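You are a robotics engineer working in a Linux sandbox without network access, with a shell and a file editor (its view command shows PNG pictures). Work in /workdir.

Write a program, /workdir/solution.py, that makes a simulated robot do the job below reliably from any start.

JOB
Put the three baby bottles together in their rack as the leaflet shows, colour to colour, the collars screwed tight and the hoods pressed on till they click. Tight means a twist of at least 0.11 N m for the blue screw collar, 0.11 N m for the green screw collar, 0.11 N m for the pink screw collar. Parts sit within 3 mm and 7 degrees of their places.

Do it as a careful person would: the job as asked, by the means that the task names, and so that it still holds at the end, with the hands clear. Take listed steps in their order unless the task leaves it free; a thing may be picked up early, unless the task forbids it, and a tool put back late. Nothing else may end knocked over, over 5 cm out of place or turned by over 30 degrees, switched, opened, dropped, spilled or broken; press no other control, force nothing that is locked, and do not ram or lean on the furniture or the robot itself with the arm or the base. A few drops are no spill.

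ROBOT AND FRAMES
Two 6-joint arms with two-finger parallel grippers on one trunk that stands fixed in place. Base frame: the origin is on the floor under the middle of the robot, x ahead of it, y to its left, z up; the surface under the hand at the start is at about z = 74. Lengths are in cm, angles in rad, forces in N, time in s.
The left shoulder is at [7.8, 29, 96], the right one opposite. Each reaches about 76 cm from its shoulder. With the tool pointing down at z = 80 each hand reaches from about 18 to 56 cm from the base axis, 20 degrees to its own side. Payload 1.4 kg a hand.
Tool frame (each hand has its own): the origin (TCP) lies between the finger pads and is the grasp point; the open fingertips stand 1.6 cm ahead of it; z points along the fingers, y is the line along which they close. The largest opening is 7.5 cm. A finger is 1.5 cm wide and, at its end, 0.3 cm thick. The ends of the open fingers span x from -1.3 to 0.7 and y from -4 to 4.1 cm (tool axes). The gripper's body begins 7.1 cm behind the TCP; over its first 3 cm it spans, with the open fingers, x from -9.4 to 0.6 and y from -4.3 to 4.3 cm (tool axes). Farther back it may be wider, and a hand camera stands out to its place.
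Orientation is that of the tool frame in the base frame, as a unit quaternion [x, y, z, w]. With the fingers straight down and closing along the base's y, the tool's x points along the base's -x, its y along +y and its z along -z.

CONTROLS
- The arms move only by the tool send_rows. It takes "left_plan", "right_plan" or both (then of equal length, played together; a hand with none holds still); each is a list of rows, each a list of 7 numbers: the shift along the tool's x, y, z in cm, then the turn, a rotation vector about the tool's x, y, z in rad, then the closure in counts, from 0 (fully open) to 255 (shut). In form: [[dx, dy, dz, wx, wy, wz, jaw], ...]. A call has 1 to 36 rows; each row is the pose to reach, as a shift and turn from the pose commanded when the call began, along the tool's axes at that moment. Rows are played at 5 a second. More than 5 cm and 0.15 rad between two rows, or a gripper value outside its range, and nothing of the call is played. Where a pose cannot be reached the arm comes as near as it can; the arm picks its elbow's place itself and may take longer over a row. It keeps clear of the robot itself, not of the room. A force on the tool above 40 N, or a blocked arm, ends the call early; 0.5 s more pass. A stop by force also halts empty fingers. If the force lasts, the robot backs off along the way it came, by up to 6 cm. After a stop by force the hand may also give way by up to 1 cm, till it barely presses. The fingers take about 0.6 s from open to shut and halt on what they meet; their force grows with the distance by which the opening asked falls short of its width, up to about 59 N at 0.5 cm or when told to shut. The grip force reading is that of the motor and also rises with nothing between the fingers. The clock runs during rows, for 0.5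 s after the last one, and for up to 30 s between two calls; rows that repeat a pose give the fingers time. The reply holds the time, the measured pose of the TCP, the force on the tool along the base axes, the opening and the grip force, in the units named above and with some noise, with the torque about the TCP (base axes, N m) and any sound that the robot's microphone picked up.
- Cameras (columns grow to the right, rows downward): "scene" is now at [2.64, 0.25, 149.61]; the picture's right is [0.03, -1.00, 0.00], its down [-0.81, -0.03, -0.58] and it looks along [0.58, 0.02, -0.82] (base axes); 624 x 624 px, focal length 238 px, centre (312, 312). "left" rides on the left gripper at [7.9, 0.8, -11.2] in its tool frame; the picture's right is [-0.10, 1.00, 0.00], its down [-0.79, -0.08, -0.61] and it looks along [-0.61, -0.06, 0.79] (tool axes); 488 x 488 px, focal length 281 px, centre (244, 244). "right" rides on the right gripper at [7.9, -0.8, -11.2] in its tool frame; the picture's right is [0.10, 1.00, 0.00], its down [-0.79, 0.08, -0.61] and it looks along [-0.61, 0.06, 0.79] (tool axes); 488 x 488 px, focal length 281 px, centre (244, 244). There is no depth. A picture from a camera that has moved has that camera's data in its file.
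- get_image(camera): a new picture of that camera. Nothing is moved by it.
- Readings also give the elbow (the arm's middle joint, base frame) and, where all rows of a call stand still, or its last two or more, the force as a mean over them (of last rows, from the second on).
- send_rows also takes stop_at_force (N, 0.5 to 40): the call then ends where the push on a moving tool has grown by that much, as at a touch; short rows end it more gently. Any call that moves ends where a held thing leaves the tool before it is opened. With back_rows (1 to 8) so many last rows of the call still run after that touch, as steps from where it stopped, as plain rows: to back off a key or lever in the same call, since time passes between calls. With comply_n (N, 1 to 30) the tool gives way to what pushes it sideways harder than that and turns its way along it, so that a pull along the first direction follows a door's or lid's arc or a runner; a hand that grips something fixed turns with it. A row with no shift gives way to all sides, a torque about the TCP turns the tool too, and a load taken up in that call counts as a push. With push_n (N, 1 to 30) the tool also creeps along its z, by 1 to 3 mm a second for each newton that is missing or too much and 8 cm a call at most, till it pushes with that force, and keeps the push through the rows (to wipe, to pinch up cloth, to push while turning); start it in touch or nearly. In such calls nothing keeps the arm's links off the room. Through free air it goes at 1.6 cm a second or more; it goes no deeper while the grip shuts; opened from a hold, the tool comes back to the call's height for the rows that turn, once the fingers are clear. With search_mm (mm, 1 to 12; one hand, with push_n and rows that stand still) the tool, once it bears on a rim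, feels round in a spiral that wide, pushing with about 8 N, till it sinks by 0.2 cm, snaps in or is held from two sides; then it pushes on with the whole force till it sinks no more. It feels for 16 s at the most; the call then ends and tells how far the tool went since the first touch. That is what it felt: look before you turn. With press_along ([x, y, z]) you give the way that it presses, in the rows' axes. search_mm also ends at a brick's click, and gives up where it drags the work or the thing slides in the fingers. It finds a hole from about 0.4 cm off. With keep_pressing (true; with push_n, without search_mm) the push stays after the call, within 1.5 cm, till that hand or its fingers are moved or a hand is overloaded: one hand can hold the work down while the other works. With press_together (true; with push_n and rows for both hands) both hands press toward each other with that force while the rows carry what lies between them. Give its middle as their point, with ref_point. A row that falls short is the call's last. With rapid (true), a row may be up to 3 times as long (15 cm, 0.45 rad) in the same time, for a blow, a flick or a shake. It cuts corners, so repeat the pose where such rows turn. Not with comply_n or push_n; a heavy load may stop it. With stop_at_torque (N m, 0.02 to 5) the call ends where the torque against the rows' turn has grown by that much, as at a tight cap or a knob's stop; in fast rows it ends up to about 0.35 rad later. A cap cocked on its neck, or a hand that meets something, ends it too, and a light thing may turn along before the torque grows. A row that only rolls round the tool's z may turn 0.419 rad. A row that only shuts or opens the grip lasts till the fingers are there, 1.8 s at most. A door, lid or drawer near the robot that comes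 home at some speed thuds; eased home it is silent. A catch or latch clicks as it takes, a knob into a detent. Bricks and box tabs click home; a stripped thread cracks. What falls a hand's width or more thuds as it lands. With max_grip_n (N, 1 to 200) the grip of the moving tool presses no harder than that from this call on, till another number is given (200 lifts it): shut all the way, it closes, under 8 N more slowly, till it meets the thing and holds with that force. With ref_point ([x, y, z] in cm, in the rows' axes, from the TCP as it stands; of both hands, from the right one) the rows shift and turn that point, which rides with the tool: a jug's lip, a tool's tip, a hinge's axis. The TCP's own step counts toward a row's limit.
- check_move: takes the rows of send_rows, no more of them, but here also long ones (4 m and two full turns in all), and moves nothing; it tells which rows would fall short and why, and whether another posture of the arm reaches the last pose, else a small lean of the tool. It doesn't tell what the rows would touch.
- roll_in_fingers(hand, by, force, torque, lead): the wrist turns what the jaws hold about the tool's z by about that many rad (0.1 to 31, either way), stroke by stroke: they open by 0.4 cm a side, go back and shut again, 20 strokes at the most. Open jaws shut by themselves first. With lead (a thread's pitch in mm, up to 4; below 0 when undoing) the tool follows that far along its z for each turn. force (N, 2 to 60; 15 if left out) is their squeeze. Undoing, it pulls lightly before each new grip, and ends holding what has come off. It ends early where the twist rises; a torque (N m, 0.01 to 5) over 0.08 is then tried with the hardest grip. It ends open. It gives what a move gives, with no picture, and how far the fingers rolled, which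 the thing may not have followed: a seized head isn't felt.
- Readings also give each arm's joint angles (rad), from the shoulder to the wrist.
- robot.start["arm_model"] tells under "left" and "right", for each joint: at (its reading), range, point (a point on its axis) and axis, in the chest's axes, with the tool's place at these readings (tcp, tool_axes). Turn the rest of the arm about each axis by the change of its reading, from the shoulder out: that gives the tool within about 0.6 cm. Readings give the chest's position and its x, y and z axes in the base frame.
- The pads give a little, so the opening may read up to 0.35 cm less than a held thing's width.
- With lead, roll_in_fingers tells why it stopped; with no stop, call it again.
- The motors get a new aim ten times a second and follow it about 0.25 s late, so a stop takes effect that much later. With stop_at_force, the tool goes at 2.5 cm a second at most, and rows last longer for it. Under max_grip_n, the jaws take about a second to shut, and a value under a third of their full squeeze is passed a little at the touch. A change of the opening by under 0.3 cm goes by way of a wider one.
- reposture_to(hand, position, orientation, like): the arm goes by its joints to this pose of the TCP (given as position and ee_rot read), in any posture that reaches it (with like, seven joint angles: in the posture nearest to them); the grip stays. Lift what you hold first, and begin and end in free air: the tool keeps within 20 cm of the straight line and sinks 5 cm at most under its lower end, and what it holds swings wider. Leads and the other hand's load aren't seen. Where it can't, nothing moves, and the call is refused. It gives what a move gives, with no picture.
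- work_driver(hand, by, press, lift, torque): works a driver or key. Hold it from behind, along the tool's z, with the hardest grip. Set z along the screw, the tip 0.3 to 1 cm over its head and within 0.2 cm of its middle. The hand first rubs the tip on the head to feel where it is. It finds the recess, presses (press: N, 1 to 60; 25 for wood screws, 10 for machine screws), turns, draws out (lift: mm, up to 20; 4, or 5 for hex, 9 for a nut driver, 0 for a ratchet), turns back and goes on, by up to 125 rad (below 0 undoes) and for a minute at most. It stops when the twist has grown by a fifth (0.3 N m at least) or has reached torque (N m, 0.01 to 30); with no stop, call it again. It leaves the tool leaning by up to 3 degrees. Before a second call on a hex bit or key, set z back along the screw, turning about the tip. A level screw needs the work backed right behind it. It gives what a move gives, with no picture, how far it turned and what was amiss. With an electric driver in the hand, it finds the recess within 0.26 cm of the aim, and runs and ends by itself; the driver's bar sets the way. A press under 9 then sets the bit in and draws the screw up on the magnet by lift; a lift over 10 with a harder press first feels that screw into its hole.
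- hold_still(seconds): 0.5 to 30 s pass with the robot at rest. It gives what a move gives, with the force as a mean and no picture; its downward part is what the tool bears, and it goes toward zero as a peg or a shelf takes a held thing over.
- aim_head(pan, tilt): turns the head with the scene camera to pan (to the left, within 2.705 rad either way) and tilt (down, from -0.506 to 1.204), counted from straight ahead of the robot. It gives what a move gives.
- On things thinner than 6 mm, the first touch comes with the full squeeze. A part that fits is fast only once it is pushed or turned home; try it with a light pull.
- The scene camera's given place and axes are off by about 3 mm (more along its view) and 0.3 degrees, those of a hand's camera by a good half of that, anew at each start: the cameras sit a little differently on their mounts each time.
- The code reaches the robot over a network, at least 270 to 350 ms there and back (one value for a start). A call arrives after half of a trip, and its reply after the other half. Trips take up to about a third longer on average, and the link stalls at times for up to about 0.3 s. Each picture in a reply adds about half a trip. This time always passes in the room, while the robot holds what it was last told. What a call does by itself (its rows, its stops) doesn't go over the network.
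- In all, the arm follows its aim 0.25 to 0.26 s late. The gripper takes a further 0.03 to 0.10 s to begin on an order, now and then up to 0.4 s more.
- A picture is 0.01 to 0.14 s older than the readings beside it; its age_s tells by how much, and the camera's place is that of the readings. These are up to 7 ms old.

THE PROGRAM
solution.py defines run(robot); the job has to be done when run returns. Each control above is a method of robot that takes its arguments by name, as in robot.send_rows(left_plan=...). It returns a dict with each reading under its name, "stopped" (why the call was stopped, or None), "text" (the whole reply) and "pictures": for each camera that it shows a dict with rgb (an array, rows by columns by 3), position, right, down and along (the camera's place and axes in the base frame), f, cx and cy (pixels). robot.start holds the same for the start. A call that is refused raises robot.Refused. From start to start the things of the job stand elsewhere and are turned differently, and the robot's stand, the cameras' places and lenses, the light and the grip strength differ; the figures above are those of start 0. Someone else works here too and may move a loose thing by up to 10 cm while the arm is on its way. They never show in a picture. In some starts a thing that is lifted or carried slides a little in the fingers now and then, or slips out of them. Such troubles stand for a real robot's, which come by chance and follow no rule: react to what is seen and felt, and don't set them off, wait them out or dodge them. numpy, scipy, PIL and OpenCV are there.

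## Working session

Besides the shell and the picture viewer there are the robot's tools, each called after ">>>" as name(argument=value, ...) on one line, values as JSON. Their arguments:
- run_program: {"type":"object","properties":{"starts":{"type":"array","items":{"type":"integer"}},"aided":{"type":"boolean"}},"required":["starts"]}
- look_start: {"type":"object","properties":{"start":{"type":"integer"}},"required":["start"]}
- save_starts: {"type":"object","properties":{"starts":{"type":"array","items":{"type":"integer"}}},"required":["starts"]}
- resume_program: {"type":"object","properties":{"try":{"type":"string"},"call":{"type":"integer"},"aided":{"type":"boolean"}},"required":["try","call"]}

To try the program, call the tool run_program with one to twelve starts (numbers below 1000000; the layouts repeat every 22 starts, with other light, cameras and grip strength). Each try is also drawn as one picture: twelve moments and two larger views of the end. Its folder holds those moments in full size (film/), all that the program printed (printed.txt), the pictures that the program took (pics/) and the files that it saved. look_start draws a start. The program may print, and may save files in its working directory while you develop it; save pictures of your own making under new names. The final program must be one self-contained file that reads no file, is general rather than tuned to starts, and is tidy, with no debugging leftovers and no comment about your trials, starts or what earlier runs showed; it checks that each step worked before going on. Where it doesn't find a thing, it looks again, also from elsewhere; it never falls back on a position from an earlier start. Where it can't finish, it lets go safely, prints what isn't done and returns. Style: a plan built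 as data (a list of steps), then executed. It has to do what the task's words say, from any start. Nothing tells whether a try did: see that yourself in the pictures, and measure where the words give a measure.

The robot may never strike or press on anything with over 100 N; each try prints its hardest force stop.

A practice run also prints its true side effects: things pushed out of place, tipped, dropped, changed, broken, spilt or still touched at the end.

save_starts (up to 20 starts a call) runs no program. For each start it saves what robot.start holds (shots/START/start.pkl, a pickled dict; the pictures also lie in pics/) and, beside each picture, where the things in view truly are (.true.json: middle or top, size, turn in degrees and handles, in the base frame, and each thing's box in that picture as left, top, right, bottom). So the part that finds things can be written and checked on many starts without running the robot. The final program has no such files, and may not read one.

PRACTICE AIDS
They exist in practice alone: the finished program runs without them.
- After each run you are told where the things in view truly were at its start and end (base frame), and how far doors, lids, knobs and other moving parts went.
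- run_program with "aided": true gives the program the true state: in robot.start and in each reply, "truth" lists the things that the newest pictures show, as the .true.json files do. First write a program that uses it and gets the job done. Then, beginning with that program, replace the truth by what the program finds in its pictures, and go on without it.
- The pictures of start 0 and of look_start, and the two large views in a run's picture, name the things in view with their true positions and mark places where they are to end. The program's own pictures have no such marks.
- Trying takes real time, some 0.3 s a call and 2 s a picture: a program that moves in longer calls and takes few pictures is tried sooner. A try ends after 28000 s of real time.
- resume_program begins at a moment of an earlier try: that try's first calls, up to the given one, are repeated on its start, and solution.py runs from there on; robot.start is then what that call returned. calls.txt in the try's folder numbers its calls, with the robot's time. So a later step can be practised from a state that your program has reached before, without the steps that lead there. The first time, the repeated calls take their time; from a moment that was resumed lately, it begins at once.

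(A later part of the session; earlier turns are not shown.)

```bash
cd /workdir && ls && wc -l src/*.py devhook.py tmp/x1.py && cat src/10_geometry.py src/20_shapes.py
```

```text
S.py
__pycache__
ba.py
build.py
crop.py
devhook.py
klib.py
mont.py
pics
runs
shapes.json
shots
solution.py
src
start0
tmp
vis.py
  153 src/10_geometry.py
  167 src/20_shapes.py
  159 src/30_view.py
  122 src/40_fit.py
  165 src/50_arm.py
  145 src/60_world.py
   41 src/70_handling.py
   75 devhook.py
   61 tmp/x1.py
 1088 total
import cv2
import numpy as np
from scipy.spatial.transform import Rotation

cv2.setNumThreads(1)

# ---------------------------------------------------------------------------
# Poses are 4 x 4 matrices (cm); every helper takes whole stacks of them.
# ---------------------------------------------------------------------------

TABLE = 74.0
UP = np.array([0.0, 0.0, 1.0])
rad = np.radians


class Trouble(Exception):
    """A step did not go as it should."""


def norm(v):
    return np.sqrt((np.asarray(v) ** 2).sum(-1))


def unit(v):
    return v / (norm(v)[..., None] + 1e-12)


def rot(axis, angle):
    angle = np.asarray(angle, float)
    i, j = (axis + 1) % 3, (axis + 2) % 3
    T = np.zeros(angle.shape + (4, 4))
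    T[..., axis, axis] = T[..., 3, 3] = 1
    T[..., i, i] = T[..., j, j] = np.cos(angle)
    T[..., j, i] = np.sin(angle)
    T[..., i, j] = -T[..., j, i]
    return T


def shift(x, y=None, z=None):
    p = np.asarray(x, float) if y is None else np.stack(np.broadcast_arrays(x, y, z), -1)
    T = np.zeros(p.shape[:-1] + (4, 4)) + np.eye(4)
    T[..., :3, 3] = p
    return T


def pos(T):
    return T[..., :3, 3]


def axes(T):
    return T[..., :3, :3]


def inv(T):
    out = T.copy()
    out[..., :3, :3] = np.swapaxes(axes(T), -1, -2)
    out[..., :3, 3] = -(axes(out) @ pos(T)[..., None])[..., 0]
    return out


def apply(T, points):
    return points @ np.swapaxes(axes(T), -1, -2) + pos(T)[..., None, :]


def turn_matrix(w):
    return Rotation.from_rotvec(np.reshape(w, (-1, 3))).as_matrix().reshape(np.shape(w) + (3,))


def turn_vector(R):
    return Rotation.from_matrix(R.reshape(-1, 3, 3)).as_rotvec().reshape(R.shape[:-1])


def displaced(T, d):
    """T shifted by d[:3] and turned about its own origin by d[3:], in its parent's axes."""
    out = shift(pos(T) + d[..., :3])
    out[..., :3, :3] = turn_matrix(d[..., 3:]) @ axes(T)
    return out


def difference(A, B):
    """The displacement that takes A to B."""
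    return np.concatenate([pos(B) - pos(A), turn_vector(axes(B) @ np.swapaxes(axes(A), -1, -2))], -1)


def along(point, axis):
    """A pose at point whose z lies along axis."""
    return shift(point) @ rot(2, np.arctan2(axis[..., 1], axis[..., 0])) @ rot(1, np.arccos(np.clip(axis[..., 2], -1, 1)))


def angle_between(a, b):
    return np.arccos(np.clip((unit(a) * unit(b)).sum(-1), -1, 1))


def grid(*ranges):
    return np.stack(np.meshgrid(*ranges, indexing="ij"), -1).reshape(-1, len(ranges)).astype(float)


def along_line(corners, step):
    """Points and tangents, about step apart, on a polyline."""
    corners = np.asarray(corners, float)
    points, tangents = [], []
    for a, b in zip(corners[:-1], corners[1:]):
        n = max(1, int(norm(b - a) / step + 0.5))
        points.append(a + (b - a) * ((np.arange(n) + 0.5) / n)[:, None])
        tangents.append(np.tile(unit(b - a), (n, 1)))
    return np.vstack(points), np.vstack(tangents)


# ---------------------------------------------------------------------------
# Kinematics of one arm: swivel, three pitch joints, wrist yaw and wrist roll.
# ---------------------------------------------------------------------------

UPPER_ARM, FOREARM, FOREARM_BEND, WRIST_LINK = 26.4, np.hypot(6, 24.5), np.arctan2(6, 24.5), 7.4
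WRIST_TO_TCP = np.array([4.4, 0.0, 16.63])
JOINT_LOW = np.array([-2.5, -1.53, 0.035, -1.536, -1.536, -2.059])
JOINT_HIGH = np.array([2.5, 2.05, 3.05, 1.536, 1.536, 2.059])


def skeleton(base, q):
    """Shoulder, elbow, end of the forearm and wrist."""
    pitch = np.cumsum(q[..., 1:4], -1) - [0, FOREARM_BEND, 0]
    links = np.array([UPPER_ARM, FOREARM, WRIST_LINK])
    zero = np.zeros(pitch.shape[:-1] + (1,))
    r = 2 + np.concatenate([zero, np.cumsum(links * np.sin(pitch), -1)], -1)
    z = np.concatenate([zero, np.cumsum(links * np.cos(pitch), -1)], -1)
    return base + np.stack([r * np.cos(q[..., :1]), r * np.sin(q[..., :1]), z], -1)


def forward(base, q):
    turn = rot(2, q[..., 0]) @ rot(1, q[..., 1:4].sum(-1)) @ rot(0, q[..., 4]) @ rot(2, q[..., 5])
    return shift(skeleton(base, q)[..., 3, :]) @ turn @ shift(WRIST_TO_TCP)


def backward(base, T):
    """Joint angles for T, and how far (rad) they stay from a limit or a straight elbow."""
    wrist = pos(T) - axes(T) @ WRIST_TO_TCP - base
    swivel = np.arctan2(wrist[..., 1], wrist[..., 0])
    M = rot(2, -swivel) @ T
    pitch = np.arctan2(M[..., 0, 2], M[..., 2, 2]) % (2 * np.pi)
    r = norm(wrist[..., :2]) - 2 - WRIST_LINK * np.sin(pitch)
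    z = wrist[..., 2] - WRIST_LINK * np.cos(pitch)
    c = (r * r + z * z - UPPER_ARM ** 2 - FOREARM ** 2) / (2 * UPPER_ARM * FOREARM)
    bend = np.arccos(np.clip(c, -1, 1))
    shoulder = np.arctan2(r, z) - np.arctan2(FOREARM * np.sin(bend), UPPER_ARM + FOREARM * np.cos(bend))
    elbow = bend + FOREARM_BEND
    q = np.stack([swivel, shoulder, elbow, pitch - shoulder - elbow,
                  -np.arcsin(np.clip(M[..., 1, 2], -1, 1)), np.arctan2(M[..., 1, 0], M[..., 1, 1])], -1)
    margin = np.minimum(q - JOINT_LOW, JOINT_HIGH - q).min(-1)
    return q, np.minimum(margin, np.where(c < 1, 0.4 * bend, 1 - c))


def jacobian(base, q):
    return difference(forward(base, q), forward(base, q + 1e-5 * np.eye(6))).T / 1e-5
# ---------------------------------------------------------------------------
# Shapes: their visible edges, what they hide and how far a point is from them.
# ---------------------------------------------------------------------------


class Lathe:
    """A body of revolution about z; its outline runs from the bottom axis out, up and in again."""

    CELL, PAD = 0.05, 7.0

    def __init__(self, outline, lines=(), clear=False):
        self.outline = np.array(outline, float)
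        self.lines, self.clear = lines, clear
        self.radius, self.height = self.outline.max(0)
        self.middle = np.array([0, 0, self.height / 2])
        self.reach = np.hypot(self.radius, self.height / 2)
        self.runs = np.diff(self.outline, axis=0)
        self.normals = unit(self.runs[:, ::-1] * [1, -1])
        self.core = self.outline.copy()
        self.core[1:-1] -= 0.012 * (self.normals[1:] + self.normals[:-1])
        size = ((np.array([self.height + 2 * self.PAD, self.radius + self.PAD])) / self.CELL).astype(int)
        solid = cv2.fillPoly(np.zeros(size, "u1"), [np.round((self.outline + [0, self.PAD]) / self.CELL).astype("i4")], 1)
        self.field = self.CELL * (cv2.distanceTransform(1 - solid, cv2.DIST_L2, 5) - cv2.distanceTransform(solid, cv2.DIST_L2, 5))

    def distance(self, points):
        r = np.hypot(points[..., 0], points[..., 1]) / self.CELL + 0.5
        z = (points[..., 2] + self.PAD) / self.CELL + 0.5
        rows, columns = self.field.shape
        return self.field[np.clip(z, 0, rows - 1).astype(int), np.clip(r, 0, columns - 1).astype(int)]

    def hides(self, points, eye):
        """Whether the body lies between each point and the eye."""
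        D = unit(eye - points)
        (r0, z0), (dr, dz) = self.core[:-1].T, np.diff(self.core, axis=0).T
        dz = np.where(abs(dz) < 1e-4, 1e-4, dz)
        e, f = r0 + dr / dz * (points[:, 2:] - z0), dr / dz * D[:, 2:]
        a = (D[:, :2] ** 2).sum(1)[:, None] - f * f + 1e-12
        b = (points[:, :2] * D[:, :2]).sum(1)[:, None] - e * f
        square = b * b - a * ((points[:, :2] ** 2).sum(1)[:, None] - e * e)
        hit = np.zeros(len(points), bool)
        for sign in (-1, 1):
            t = (sign * np.sqrt(np.maximum(square, 0)) - b) / a
            part = (points[:, 2:] + t * D[:, 2:] - z0) / dz
            hit |= ((square > 0) & (part >= 0) & (part <= 1) & (t > 0.06) & (t < norm(eye - points)[:, None])).any(1)
        return hit

    def edges(self, eye, step):
        """Points and tangents of the outline, the creases and the printed lines as the eye sees them."""
        off, bearing = np.hypot(*eye[:2]) + 1e-9, np.arctan2(eye[1], eye[0])
        rows = []

        def circle(r, z, normals, always):
            count = max(6, int(2 * np.pi * r / step))
            a = (np.arange(count) + 0.5) * 2 * np.pi / count
            front, back = (n[0] * (off * np.cos(a) - r) + n[1] * (eye[2] - z) > 0 for n in normals)
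            a = a[(front != back) | (front & always)]
            rows.append(np.stack(np.broadcast_arrays(r, z, a, 0.0, 0.0, 1.0), 1))

        for i, (start, run, n) in enumerate(zip(self.outline, self.runs, self.normals)):
            cosine = (start[0] - n[1] * (eye[2] - start[1]) / n[0]) / off if abs(n[0]) > 1e-6 else 2
            if abs(cosine) < 1:
                points, tangents = along_line([start, start + run], step)
                for sign in (1, -1):
                    rows.append(np.c_[points, np.full(len(points), sign * np.arccos(cosine)), tangents, np.zeros(len(points))])
            if i:
                circle(*start, self.normals[i - 1:i + 1], self.normals[i - 1] @ n < 0.64)
        for r, z in self.lines:
            circle(r, z, [(1, 0), (1, 0)], True)
        r, z, a, dr, dz, round_ = np.vstack(rows).T
        c, s = np.cos(a + bearing), np.sin(a + bearing)
        points, tangents = np.stack([r * c, r * s, z], 1), np.stack([dr * c - round_ * s, dr * s + round_ * c, dz], 1)
        shown = ~self.hides(points, eye)
        return points[shown], tangents[shown]

    def surface(self, step=0.9):
        """Points all over the body."""
        rings = np.vstack([along_line(self.outline, step)[0], self.outline[1:-1]])
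        out = []
        for r, z in rings:
            a = np.linspace(0, 2 * np.pi, max(3, int(2 * np.pi * r / step)), endpoint=False)
            out.append(np.stack([r * np.cos(a), r * np.sin(a), z + 0 * a], 1))
        out = np.vstack(out)
        return out[np.unique(np.round(out / step), axis=0, return_index=True)[1]]


class Slab:
    """A box that stands on z = 0 with its middle over the origin."""

    clear = True

    def __init__(self, *size):
        self.half = np.array(size, float) / 2
        self.height = size[2]
        self.middle, self.reach = self.half * UP, norm(self.half)

    def distance(self, points):
        out = abs(points - self.middle) - self.half
        return norm(np.maximum(out, 0)) + np.minimum(out.max(-1), 0)

    def edges(self, eye, step):
        corners = self.half[:2] * np.array([[1, 1], [-1, 1], [-1, -1], [1, -1], [1, 1]])
        lines = []
        for a, b in zip(corners[:-1], corners[1:]):
            z = 0 if (a + b) @ (eye[:2] - a) > 0 else self.height
            lines.append(along_line([[*a, z], [*b, z]], 2 * step))
        return tuple(map(np.vstack, zip(*lines)))


SHAPES = {
    "bottle": Lathe([(0, 0), (2.53, 0), (2.55, 7.35), (2.1, 8.25), (2.1, 9.8), (1.8, 9.8), (1.8, 8.2), (2.3, 7.2), (2.3, 0.25), (0, 0.25)],
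                    lines=[(2.56, 2.6), (2.56, 5.2)], clear=True),
    "tube": Lathe([(0, 0), (0.41, 0), (0.41, 5.33), (1.67, 6.77), (1.67, 7.78), (2.01, 7.78), (2.01, 7.97), (1.24, 7.97), (1.24, 8.92),
                   (0.96, 8.92), (0.96, 7.9), (0, 7.9)]),
    "insert": Lathe([(0, 0), (0.84, 0), (0.93, 0.85), (1.11, 0.85), (1.11, 1.7), (0, 1.7)]),
    "teat": Lathe([(0, 0), (2.04, 0), (2.04, 0.28), (1.57, 0.28), (1.57, 2.2), (0.97, 2.86), (0.56, 3.42), (0.56, 4.3), (0.47, 4.6), (0, 4.72)]),
    "collar": Lathe([(0, 2.3), (1.58, 2.3), (2.2, 2.2), (2.2, 0), (2.52, 0), (2.53, 1.85), (2.14, 1.85), (2.14, 2.55), (1.58, 2.55), (1.58, 2.31),
                     (0, 2.31)]),
    "hood": Lathe([(0, 0), (2.46, 0), (2.48, 1.4), (2.41, 3.12), (2.16, 4.15), (1.56, 4.74), (0, 4.8)], clear=True),
}
RING = Lathe([(0, 0.8), (3.08, 0.8), (3.08, 2.8), (2.82, 2.8), (2.65, 2.5), (2.65, 0.81), (0, 0.81)])
POST = Lathe([(0, 0.8), (1.0, 0.8), (1.0, 4.8), (0.55, 4.8), (0.55, 2.0), (0, 2.0)])
PLATE, BOARD = Slab(9.5, 28, 0.8), Slab(30, 24.5, 0.8)
RING_PITCH = 9.3


class Thing:
    """A rigid thing: shapes at offsets from one pose, which is in the tool's frame while it is held."""

    def __init__(self, kind, pose, colour=None, pieces=None):
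        self.kind, self.colour, self.local = kind, colour, pose
        self.pieces = pieces or [(np.eye(4), SHAPES[kind])]
        self.shape = self.pieces[0][1]
        self.holder = None
        self.seat = None

    def __str__(self):
        return f"{self.colour} {self.kind}" if self.colour else self.kind

    def pose(self):
        return self.holder.tool() @ self.local if self.holder else self.local

    def middle(self):
        return apply(self.pose(), self.shape.middle[None])[0]

    def nudge(self, d):
        self.local = displaced(self.local, d)

    def distance(self, points):
        return np.min([shape.distance(apply(inv(self.pose() @ offset), points)) for offset, shape in self.pieces], 0)


# The gripper in its tool frame: the outline of a finger (y counts from its pad) and spheres (x, y, z, radius).
FINGER_OUTLINE = np.array([[0.53, 1.36, -2.3], [0.62, 0.57, -0.4], [0.51, 0.39, 1.6], [0.77, 0, 1.6], [-0.67, -0.05, 1.48], [-3.39, 0.32, -0.86]])
FINGER_HULL = np.vstack([FINGER_OUTLINE, [[0.7, 3.3, -5.6], [0.7, 0, -5.6], [-5.3, 0, -3.5], [-9.5, 0, -5.4], [-9.5, 3.0, -5.6]]])
FINGER_POINTS = np.vstack([[[0.7, 0, 1.6], [0.7, 0.38, 1.6], [0, 0.2, 1.6], [-0.8, 0, 1.6], [-0.8, 0.38, 1.6]]] + [along_line(line, step)[0] for line, step in (
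    ([[0.7, 0, 1.6], [0.7, 0, -5.5]], 1.0), ([[0.7, 0.38, 1.6], [0.7, 0.6, -0.4], [0.7, 1.4, -2.3], [0.7, 3.0, -5.5]], 0.9),
    ([[-0.8, 0, 1.6], [-5.5, 0, -3.5], [-9.5, 0, -5.4]], 1.2), ([[-0.8, 0.38, 1.6], [-3.0, 0.7, -0.8], [-5.5, 1.7, -3.5], [-9.0, 2.8, -5.4]], 1.2),
    ([[-0.4, 0.5, 0.6], [-2.0, 1.6, -2.5], [-4.0, 3.0, -5.5]], 1.4))])
HAND_SPHERES = np.vstack([
    np.c_[grid(np.linspace(-9, 0, 5), np.linspace(-3.6, 3.6, 5), [-6.4]), np.full(25, 1.1)],
    np.c_[grid([-8, -4.4, -0.8], [-2.8, 2.8], [-7.8]), np.full(6, 2.0)],
    [[-4.4, 0, z, 3.6] for z in (-10.5, -13.5, -16.5, -19)],
    [[x, 0, -12.2, 1.4] for x in (0, 2, 4, 6)]])


def finger_points(points, width):
    return np.vstack([(points + [0, width / 2, 0]) * [1, side, 1] for side in (1, -1)])
```

```bash
cd /workdir && cat src/30_view.py src/40_fit.py
```

```text
# ---------------------------------------------------------------------------
# Pictures, and one Gaussian estimate of all poses that they correct.
# ---------------------------------------------------------------------------


class Estimate:
    """The joint covariance of everything that can be nudged."""

    def __init__(self):
        self.blocks, self.cov = {}, np.zeros((0, 0))

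    def reset(self, item, cov, tied_to=None):
        """Forget what was known of item; tied_to is (other item, matrix) if its error follows another's."""
        cov = np.diag(np.square(cov)) if np.ndim(cov) == 1 else cov
        if item not in self.blocks:
            self.blocks[item] = slice(len(self.cov), len(self.cov) + len(cov))
            self.cov = np.pad(self.cov, (0, len(cov)))
        block = self.blocks[item]
        self.cov[block] = self.cov[:, block] = 0
        if tied_to:
            other, link = self.blocks[tied_to[0]], tied_to[1]
            self.cov[block] = link @ self.cov[other]
            self.cov[:, block] = self.cov[:, other] @ link.T
        self.cov[block, block] += cov + 1e-10 * np.eye(len(cov))

    def loosen(self, item, cov, keep=1.0):
        block = self.blocks[item]
        self.cov[block] *= np.reshape(keep, (-1, 1))
        self.cov[:, block] *= keep
        self.cov[block, block] += np.diag(np.square(cov)) if np.ndim(cov) == 1 else cov

    def of(self, item):
        return self.cov[self.blocks[item], self.blocks[item]]

    def nudge(self, d):
        for item, block in self.blocks.items():
            item.nudge(d[block])


class Mount:
    """How a camera sits off its given place, in its own axes."""

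    def __init__(self):
        self.offset = np.eye(4)

    def nudge(self, d):
        self.offset = displaced(self.offset, d)


class View:
    """One picture. With an arm it is that hand's, and follows the estimate of the hand's pose."""

    def __init__(self, picture, mount, arm=None):
        self.rgb, self.mount, self.arm = picture["rgb"], mount, arm
        u, _, vt = np.linalg.svd(np.array([picture["right"], picture["down"], picture["along"]]).T)
        self.given = shift(picture["position"])
        self.given[:3, :3] = u @ vt
        if arm:
            self.q, self.width = arm.q.copy(), arm.width
            self.given = inv(forward(arm.base, arm.q)) @ self.given
        self.f, self.centre, self.size = picture["f"], np.array([picture["cx"], picture["cy"]]) - 0.5, len(self.rgb)
        r, g, b = np.moveaxis(np.log(cv2.GaussianBlur(self.rgb.astype("f4"), (0, 0), 0.6) + 12), -1, 0)
        self.tones = np.dstack([(r + g + b) / 3, 1.5 * (r - g), 1.2 * ((r + g) / 2 - b)])
        self.locate()
        self.cover = np.zeros((self.size, self.size), "u1")
        if arm:
            self.mask_gripper()

    def locate(self):
        self.tool = self.arm.tool(self.q) if self.arm else np.eye(4)
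        self.pose = self.tool @ self.given @ self.mount.offset
        self.eye = pos(self.pose)

    def mask_gripper(self):
        """Mark the fingers with 1 and the gripper's body with 2."""
        body = grid([-9.7, 0.7], [-4.6, 4.6], [-5.4, -9.5])
        for value, hull in [(1, half) for half in np.split(finger_points(FINGER_HULL, self.width), 2)] + [(2, body)]:
            hull = cv2.convexHull(np.round(self.project(apply(self.tool, hull))).astype("i4"))
            cv2.fillConvexPoly(self.cover, hull, value)
            cv2.polylines(self.cover, [hull], True, value, 9)
        self.cover[int(0.82 * self.size):, int(0.15 * self.size):int(0.85 * self.size)] = 2

    def project(self, points, pose=None):
        local = apply(inv(self.pose if pose is None else pose), points)
        return self.centre + self.f * local[..., :2] / np.maximum(local[..., 2:], 0.5)

    def rays(self, pixels):
        flat = (np.asarray(pixels, float) - self.centre) / self.f
        return np.concatenate([flat, np.ones(flat.shape[:-1] + (1,))], -1) @ axes(self.pose).T

    def on_plane(self, pixels, z):
        rays = self.rays(pixels)
        return self.eye + rays * (z - self.eye[2]) / np.minimum(rays[..., 2:], -1e-3)

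    def sample(self, image, pixels):
        flat = pixels.reshape(-1, pixels.shape[-2], 2).astype("f4")
        return cv2.remap(image, flat, None, cv2.INTER_LINEAR, borderMode=cv2.BORDER_REPLICATE).reshape(pixels.shape[:-1] + image.shape[2:])

    def shows(self, points):
        """Whether points fall in the picture and clear of the gripper."""
        pixels = self.project(points)
        inside = ((pixels > 3) & (pixels < self.size - 4)).all(-1) & ((points - self.eye) @ self.pose[:3, 2] > 2)
        column, row = np.moveaxis(np.clip(pixels + 0.5, 0, self.size - 1).astype(int), -1, 0)
        cover = self.cover[row, column]
        if self.arm:
            between = abs((points - pos(self.tool)) @ self.tool[:3, 1]) < self.width / 2 + 0.3 * (self.arm.held is not None)
            cover = np.where((cover == 1) & between, 0, cover)
        return inside & (cover == 0)

    def normals(self, points, tangents):
        pixels = self.project(points)
        return pixels, unit(self.project(points + 0.01 * tangents) - pixels)[..., ::-1] * [1, -1]

    def find_edges(self, pixels, normals, reach):
        """Distance along each normal to the likeliest edge in the picture, and that edge's strength."""
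        steps = np.arange(-reach - 1.5, reach + 1.6, 0.5)
        line, side = pixels[:, None] + normals[:, None] * steps[:, None], normals[:, None, ::-1] * [-1, 1]
        tones = sum(self.sample(self.tones, line + k * side) for k in (-1, 0, 1)) / 3
        slope, steps = norm(tones[:, 2:] - tones[:, :-2]), steps[1:-1]
        peak = (slope[:, 1:-1] >= slope[:, :-2]) & (slope[:, 1:-1] > slope[:, 2:])
        score = peak * np.sqrt(np.minimum(slope[:, 1:-1], 0.2)) * np.exp(-0.5 * (steps[1:-1] / (0.8 * reach)) ** 2)
        best, each = score.argmax(1) + 1, np.arange(len(score))
        before, top, after = (slope[each, best + k] for k in (-1, 0, 1))
        return steps[best] + 0.25 * np.clip((before - after) / (before - 2 * top + after - 1e-9), -1, 1), top * (score.max(1) > 0)

    def edge_field(self, blur):
        """The direction of the edges round each pixel, as a doubled angle."""
        dx, dy = (cv2.Sobel(self.tones, -1, k, 1 - k) / 8 for k in (1, 0))
        xx, xy, yy = (dx * dx).sum(2), (dx * dy).sum(2), (dy * dy).sum(2)
        return cv2.GaussianBlur(np.dstack([xx - yy, 2 * xy]) / (xx + yy + 0.03 ** 2)[..., None], (0, 0), blur)

    def agreement(self, field, pixels, normals):
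        """How well edges with these normals lie on the picture's edges."""
        found = self.sample(field, pixels)
        nx, ny = normals[..., 0], normals[..., 1]
        return ((nx * nx - ny * ny) * found[..., 0] + 2 * nx * ny * found[..., 1]) * ((pixels > 0) & (pixels < self.size)).all(-1)

    def outline(self, thing, others=(), spacing=4.0):
        """The edges of a thing that this picture should show, in the thing's own frame."""
        pose, found = thing.pose(), [np.zeros((0, 6))]
        for offset, shape in thing.pieces:
            eye = apply(inv(pose @ offset), self.eye[None])[0]
            far = norm(eye - shape.middle)
            if far > shape.reach and angle_between((shape.middle - eye) @ axes(pose @ offset).T, self.pose[:3, 2]) > 1.0 + shape.reach / far:
                continue
            points, tangents = shape.edges(eye, spacing * far / self.f)
            found.append(np.c_[apply(offset, points), tangents @ axes(offset).T])
        found = np.vstack(found)
        points = apply(pose, found[:, :3])
        shown = self.shows(points)
        for other in others:
            for offset, shape in other.pieces:
                if isinstance(shape, Lathe) and (other is not thing or len(thing.pieces) > 1) and shown.any():
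                    back = inv(other.pose() @ offset)
                    local, eye = apply(back, points), apply(back, self.eye[None])[0]
                    near = shown & (norm(np.cross(shape.middle - local, unit(eye - local))) < shape.reach)
                    if near.any():
                        shown[near] = ~shape.hides(local[near], eye)
        return found[shown, :3], found[shown, 3:]
class Fit:
    """Brings the estimate into line with one picture."""

    def __init__(self, view, things, estimate):
        self.view, self.estimate = view, estimate
        self.things = [thing for thing in things if thing.holder in (None, view.arm)]
        self.total = np.zeros(len(estimate.cov))
        self.information = np.zeros_like(estimate.cov)
        self.support, self.count, self.outlines = {}, {}, {}
        self.random = np.random.default_rng(0)
        self.trace()

    def trace(self, things=None):
        for thing in things or self.things:
            self.outlines[thing] = self.view.outline(thing, self.things)

    def edges(self, thing):
        points, tangents = self.outlines[thing]
        pose = thing.pose()
        return apply(pose, points), tangents @ axes(pose).T

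    def nudge(self, d):
        self.total += d
        self.estimate.nudge(d)
        self.view.locate()

    def search(self, cov, pixels_at, normals, blurs):
        """The displacement, drawn from cov, under which edges agree best with the picture."""
        values, vectors = np.linalg.eigh(cov)
        root = vectors * np.sqrt(np.maximum(values, 0))
        spread = norm(pixels_at(root.T) - pixels_at(np.zeros((1, 6)))).mean(1)
        best = np.zeros((1, 6))
        for k, blur in enumerate(blurs):
            if blur > 1.5 * spread.max() and k < len(blurs) - 1:
                continue
            first = len(best) == 1
            count = int(np.clip(25 * np.prod(1 + 1.5 * spread / blur), 100, 2500)) if first else 400
            noise = self.random.normal(size=(count, 6)) * (1.3 if first else np.minimum(0.7, 0.8 * blur / (spread + 1e-9)))
            trial = np.vstack([best, best[np.arange(count) % len(best)] + noise])
            field = self.view.edge_field(blur)
            score = np.concatenate([self.view.agreement(field, pixels_at(part @ root.T), normals).mean(1)
                                    for part in np.array_split(trial, 1 + count // 400)])
            best = trial[np.argsort((trial ** 2).sum(1) * 0.004 / blur - score)[:8]]
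        return root @ best[0]

    def take(self, item, link, d):
        """Nudge everything as is likeliest if link @ item's error is d."""
        block = self.estimate.blocks[item]
        cross = self.estimate.cov[:, block] @ link.T
        self.nudge(cross @ np.linalg.solve(link @ cross[block], d))

    def find_hand(self, leave_out=()):
        view = self.view
        found = [self.edges(thing) for thing in self.things if not thing.holder and thing not in leave_out]
        points, tangents = map(np.vstack, zip(*found))
        if len(points) > 20:
            points, tangents = points[::1 + len(points) // 350], tangents[::1 + len(points) // 350]
            link, camera = view.arm.error_map(view.q), view.given @ view.mount.offset
            d = self.search(link @ self.estimate.of(view.arm) @ link.T, lambda d: view.project(points, displaced(view.tool, d) @ camera),
                            view.normals(points, tangents)[1], (5, 2.5, 1.3))
            self.take(view.arm, link, d)
            self.trace()

    def find_thing(self, thing):
        points, tangents = self.outlines[thing]
        if len(points) > 8:
            parent = self.view.tool if thing.holder else np.eye(4)
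            d = self.search(self.estimate.of(thing), lambda d: self.view.project(apply(parent @ displaced(thing.local, d), points)),
                            self.view.normals(*self.edges(thing))[1], (5, 2.5, 1.3))
            self.take(thing, np.eye(6), d)
            self.trace([thing])

    def measure(self, thing, points, tangents, reach):
        """Normal equations from the edges of one thing (None: the fingers)."""
        view, blocks = self.view, self.estimate.blocks
        pixels, normals = view.normals(points, tangents)
        miss, strength = view.find_edges(pixels, normals, reach)
        pull = np.c_[normals * view.f, -(normals * (pixels - view.centre)).sum(1)] @ axes(view.pose).T
        pull /= ((points - view.eye) @ view.pose[:3, 2])[:, None]

        def about(origin, frame=np.eye(4)):
            return np.c_[pull @ axes(frame), np.cross(points - origin, pull) @ axes(frame)]

        columns = {view.mount: -about(view.eye, view.tool @ view.given)}
        if thing:
            columns[thing] = about(pos(thing.pose()), view.tool if thing.holder else np.eye(4))
            if view.arm and not thing.holder:
                columns[view.arm] = -about(pos(view.tool)) @ view.arm.error_map(view.q)
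        self.support[thing], self.count[thing] = ((abs(miss) < 1.2) & (strength > 0.025)).mean(), len(miss)
        weight = (strength > 0.02) / (1 + (miss / (0.3 * reach)) ** 2) ** 2 * min(1, 40 / len(miss)) / 0.6 ** 2
        J = np.hstack(list(columns.values()))
        return np.r_[tuple(blocks[item] for item in columns)], J.T @ (J * weight[:, None]), J.T @ (weight * miss)

    def refine(self, reaches, leave_out=(), least=0.0):
        view, cov = self.view, self.estimate.cov
        for reach in reaches:
            found = [(thing, *self.edges(thing)) for thing in self.things if thing not in leave_out]
            if view.arm and not view.arm.held and view.width > 2.2:
                points, tangents = along_line(FINGER_OUTLINE, 0.2)
                found.append((None, apply(view.tool, finger_points(points, view.width)), finger_points(tangents, 0) @ axes(view.tool).T))
            self.information, slope = np.zeros_like(cov), np.zeros(len(cov))
            for thing, points, tangents in found:
                if len(points) >= 6:
                    index, information, pull = self.measure(thing, points, tangents, reach)
                    if self.support[thing] >= least:
                        self.information[np.ix_(index, index)] += information
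                        slope[index] += pull
            total = cov @ np.linalg.solve(np.eye(len(cov)) + self.information @ cov, slope + self.information @ self.total)
            self.nudge(total - self.total)

    def quality(self):
        """The share of the expected edges that were found."""
        seen = [thing for thing in self.support if thing and not thing.holder]
        return sum(self.support[thing] * self.count[thing] for thing in seen) / (1 + sum(self.count[thing] for thing in seen))

    def commit(self):
        cov = self.estimate.cov
        cov = cov @ np.linalg.inv(np.eye(len(cov)) + self.information @ cov)
        self.estimate.cov = (cov + cov.T) / 2

    def undo(self):
        self.nudge(-self.total)
```

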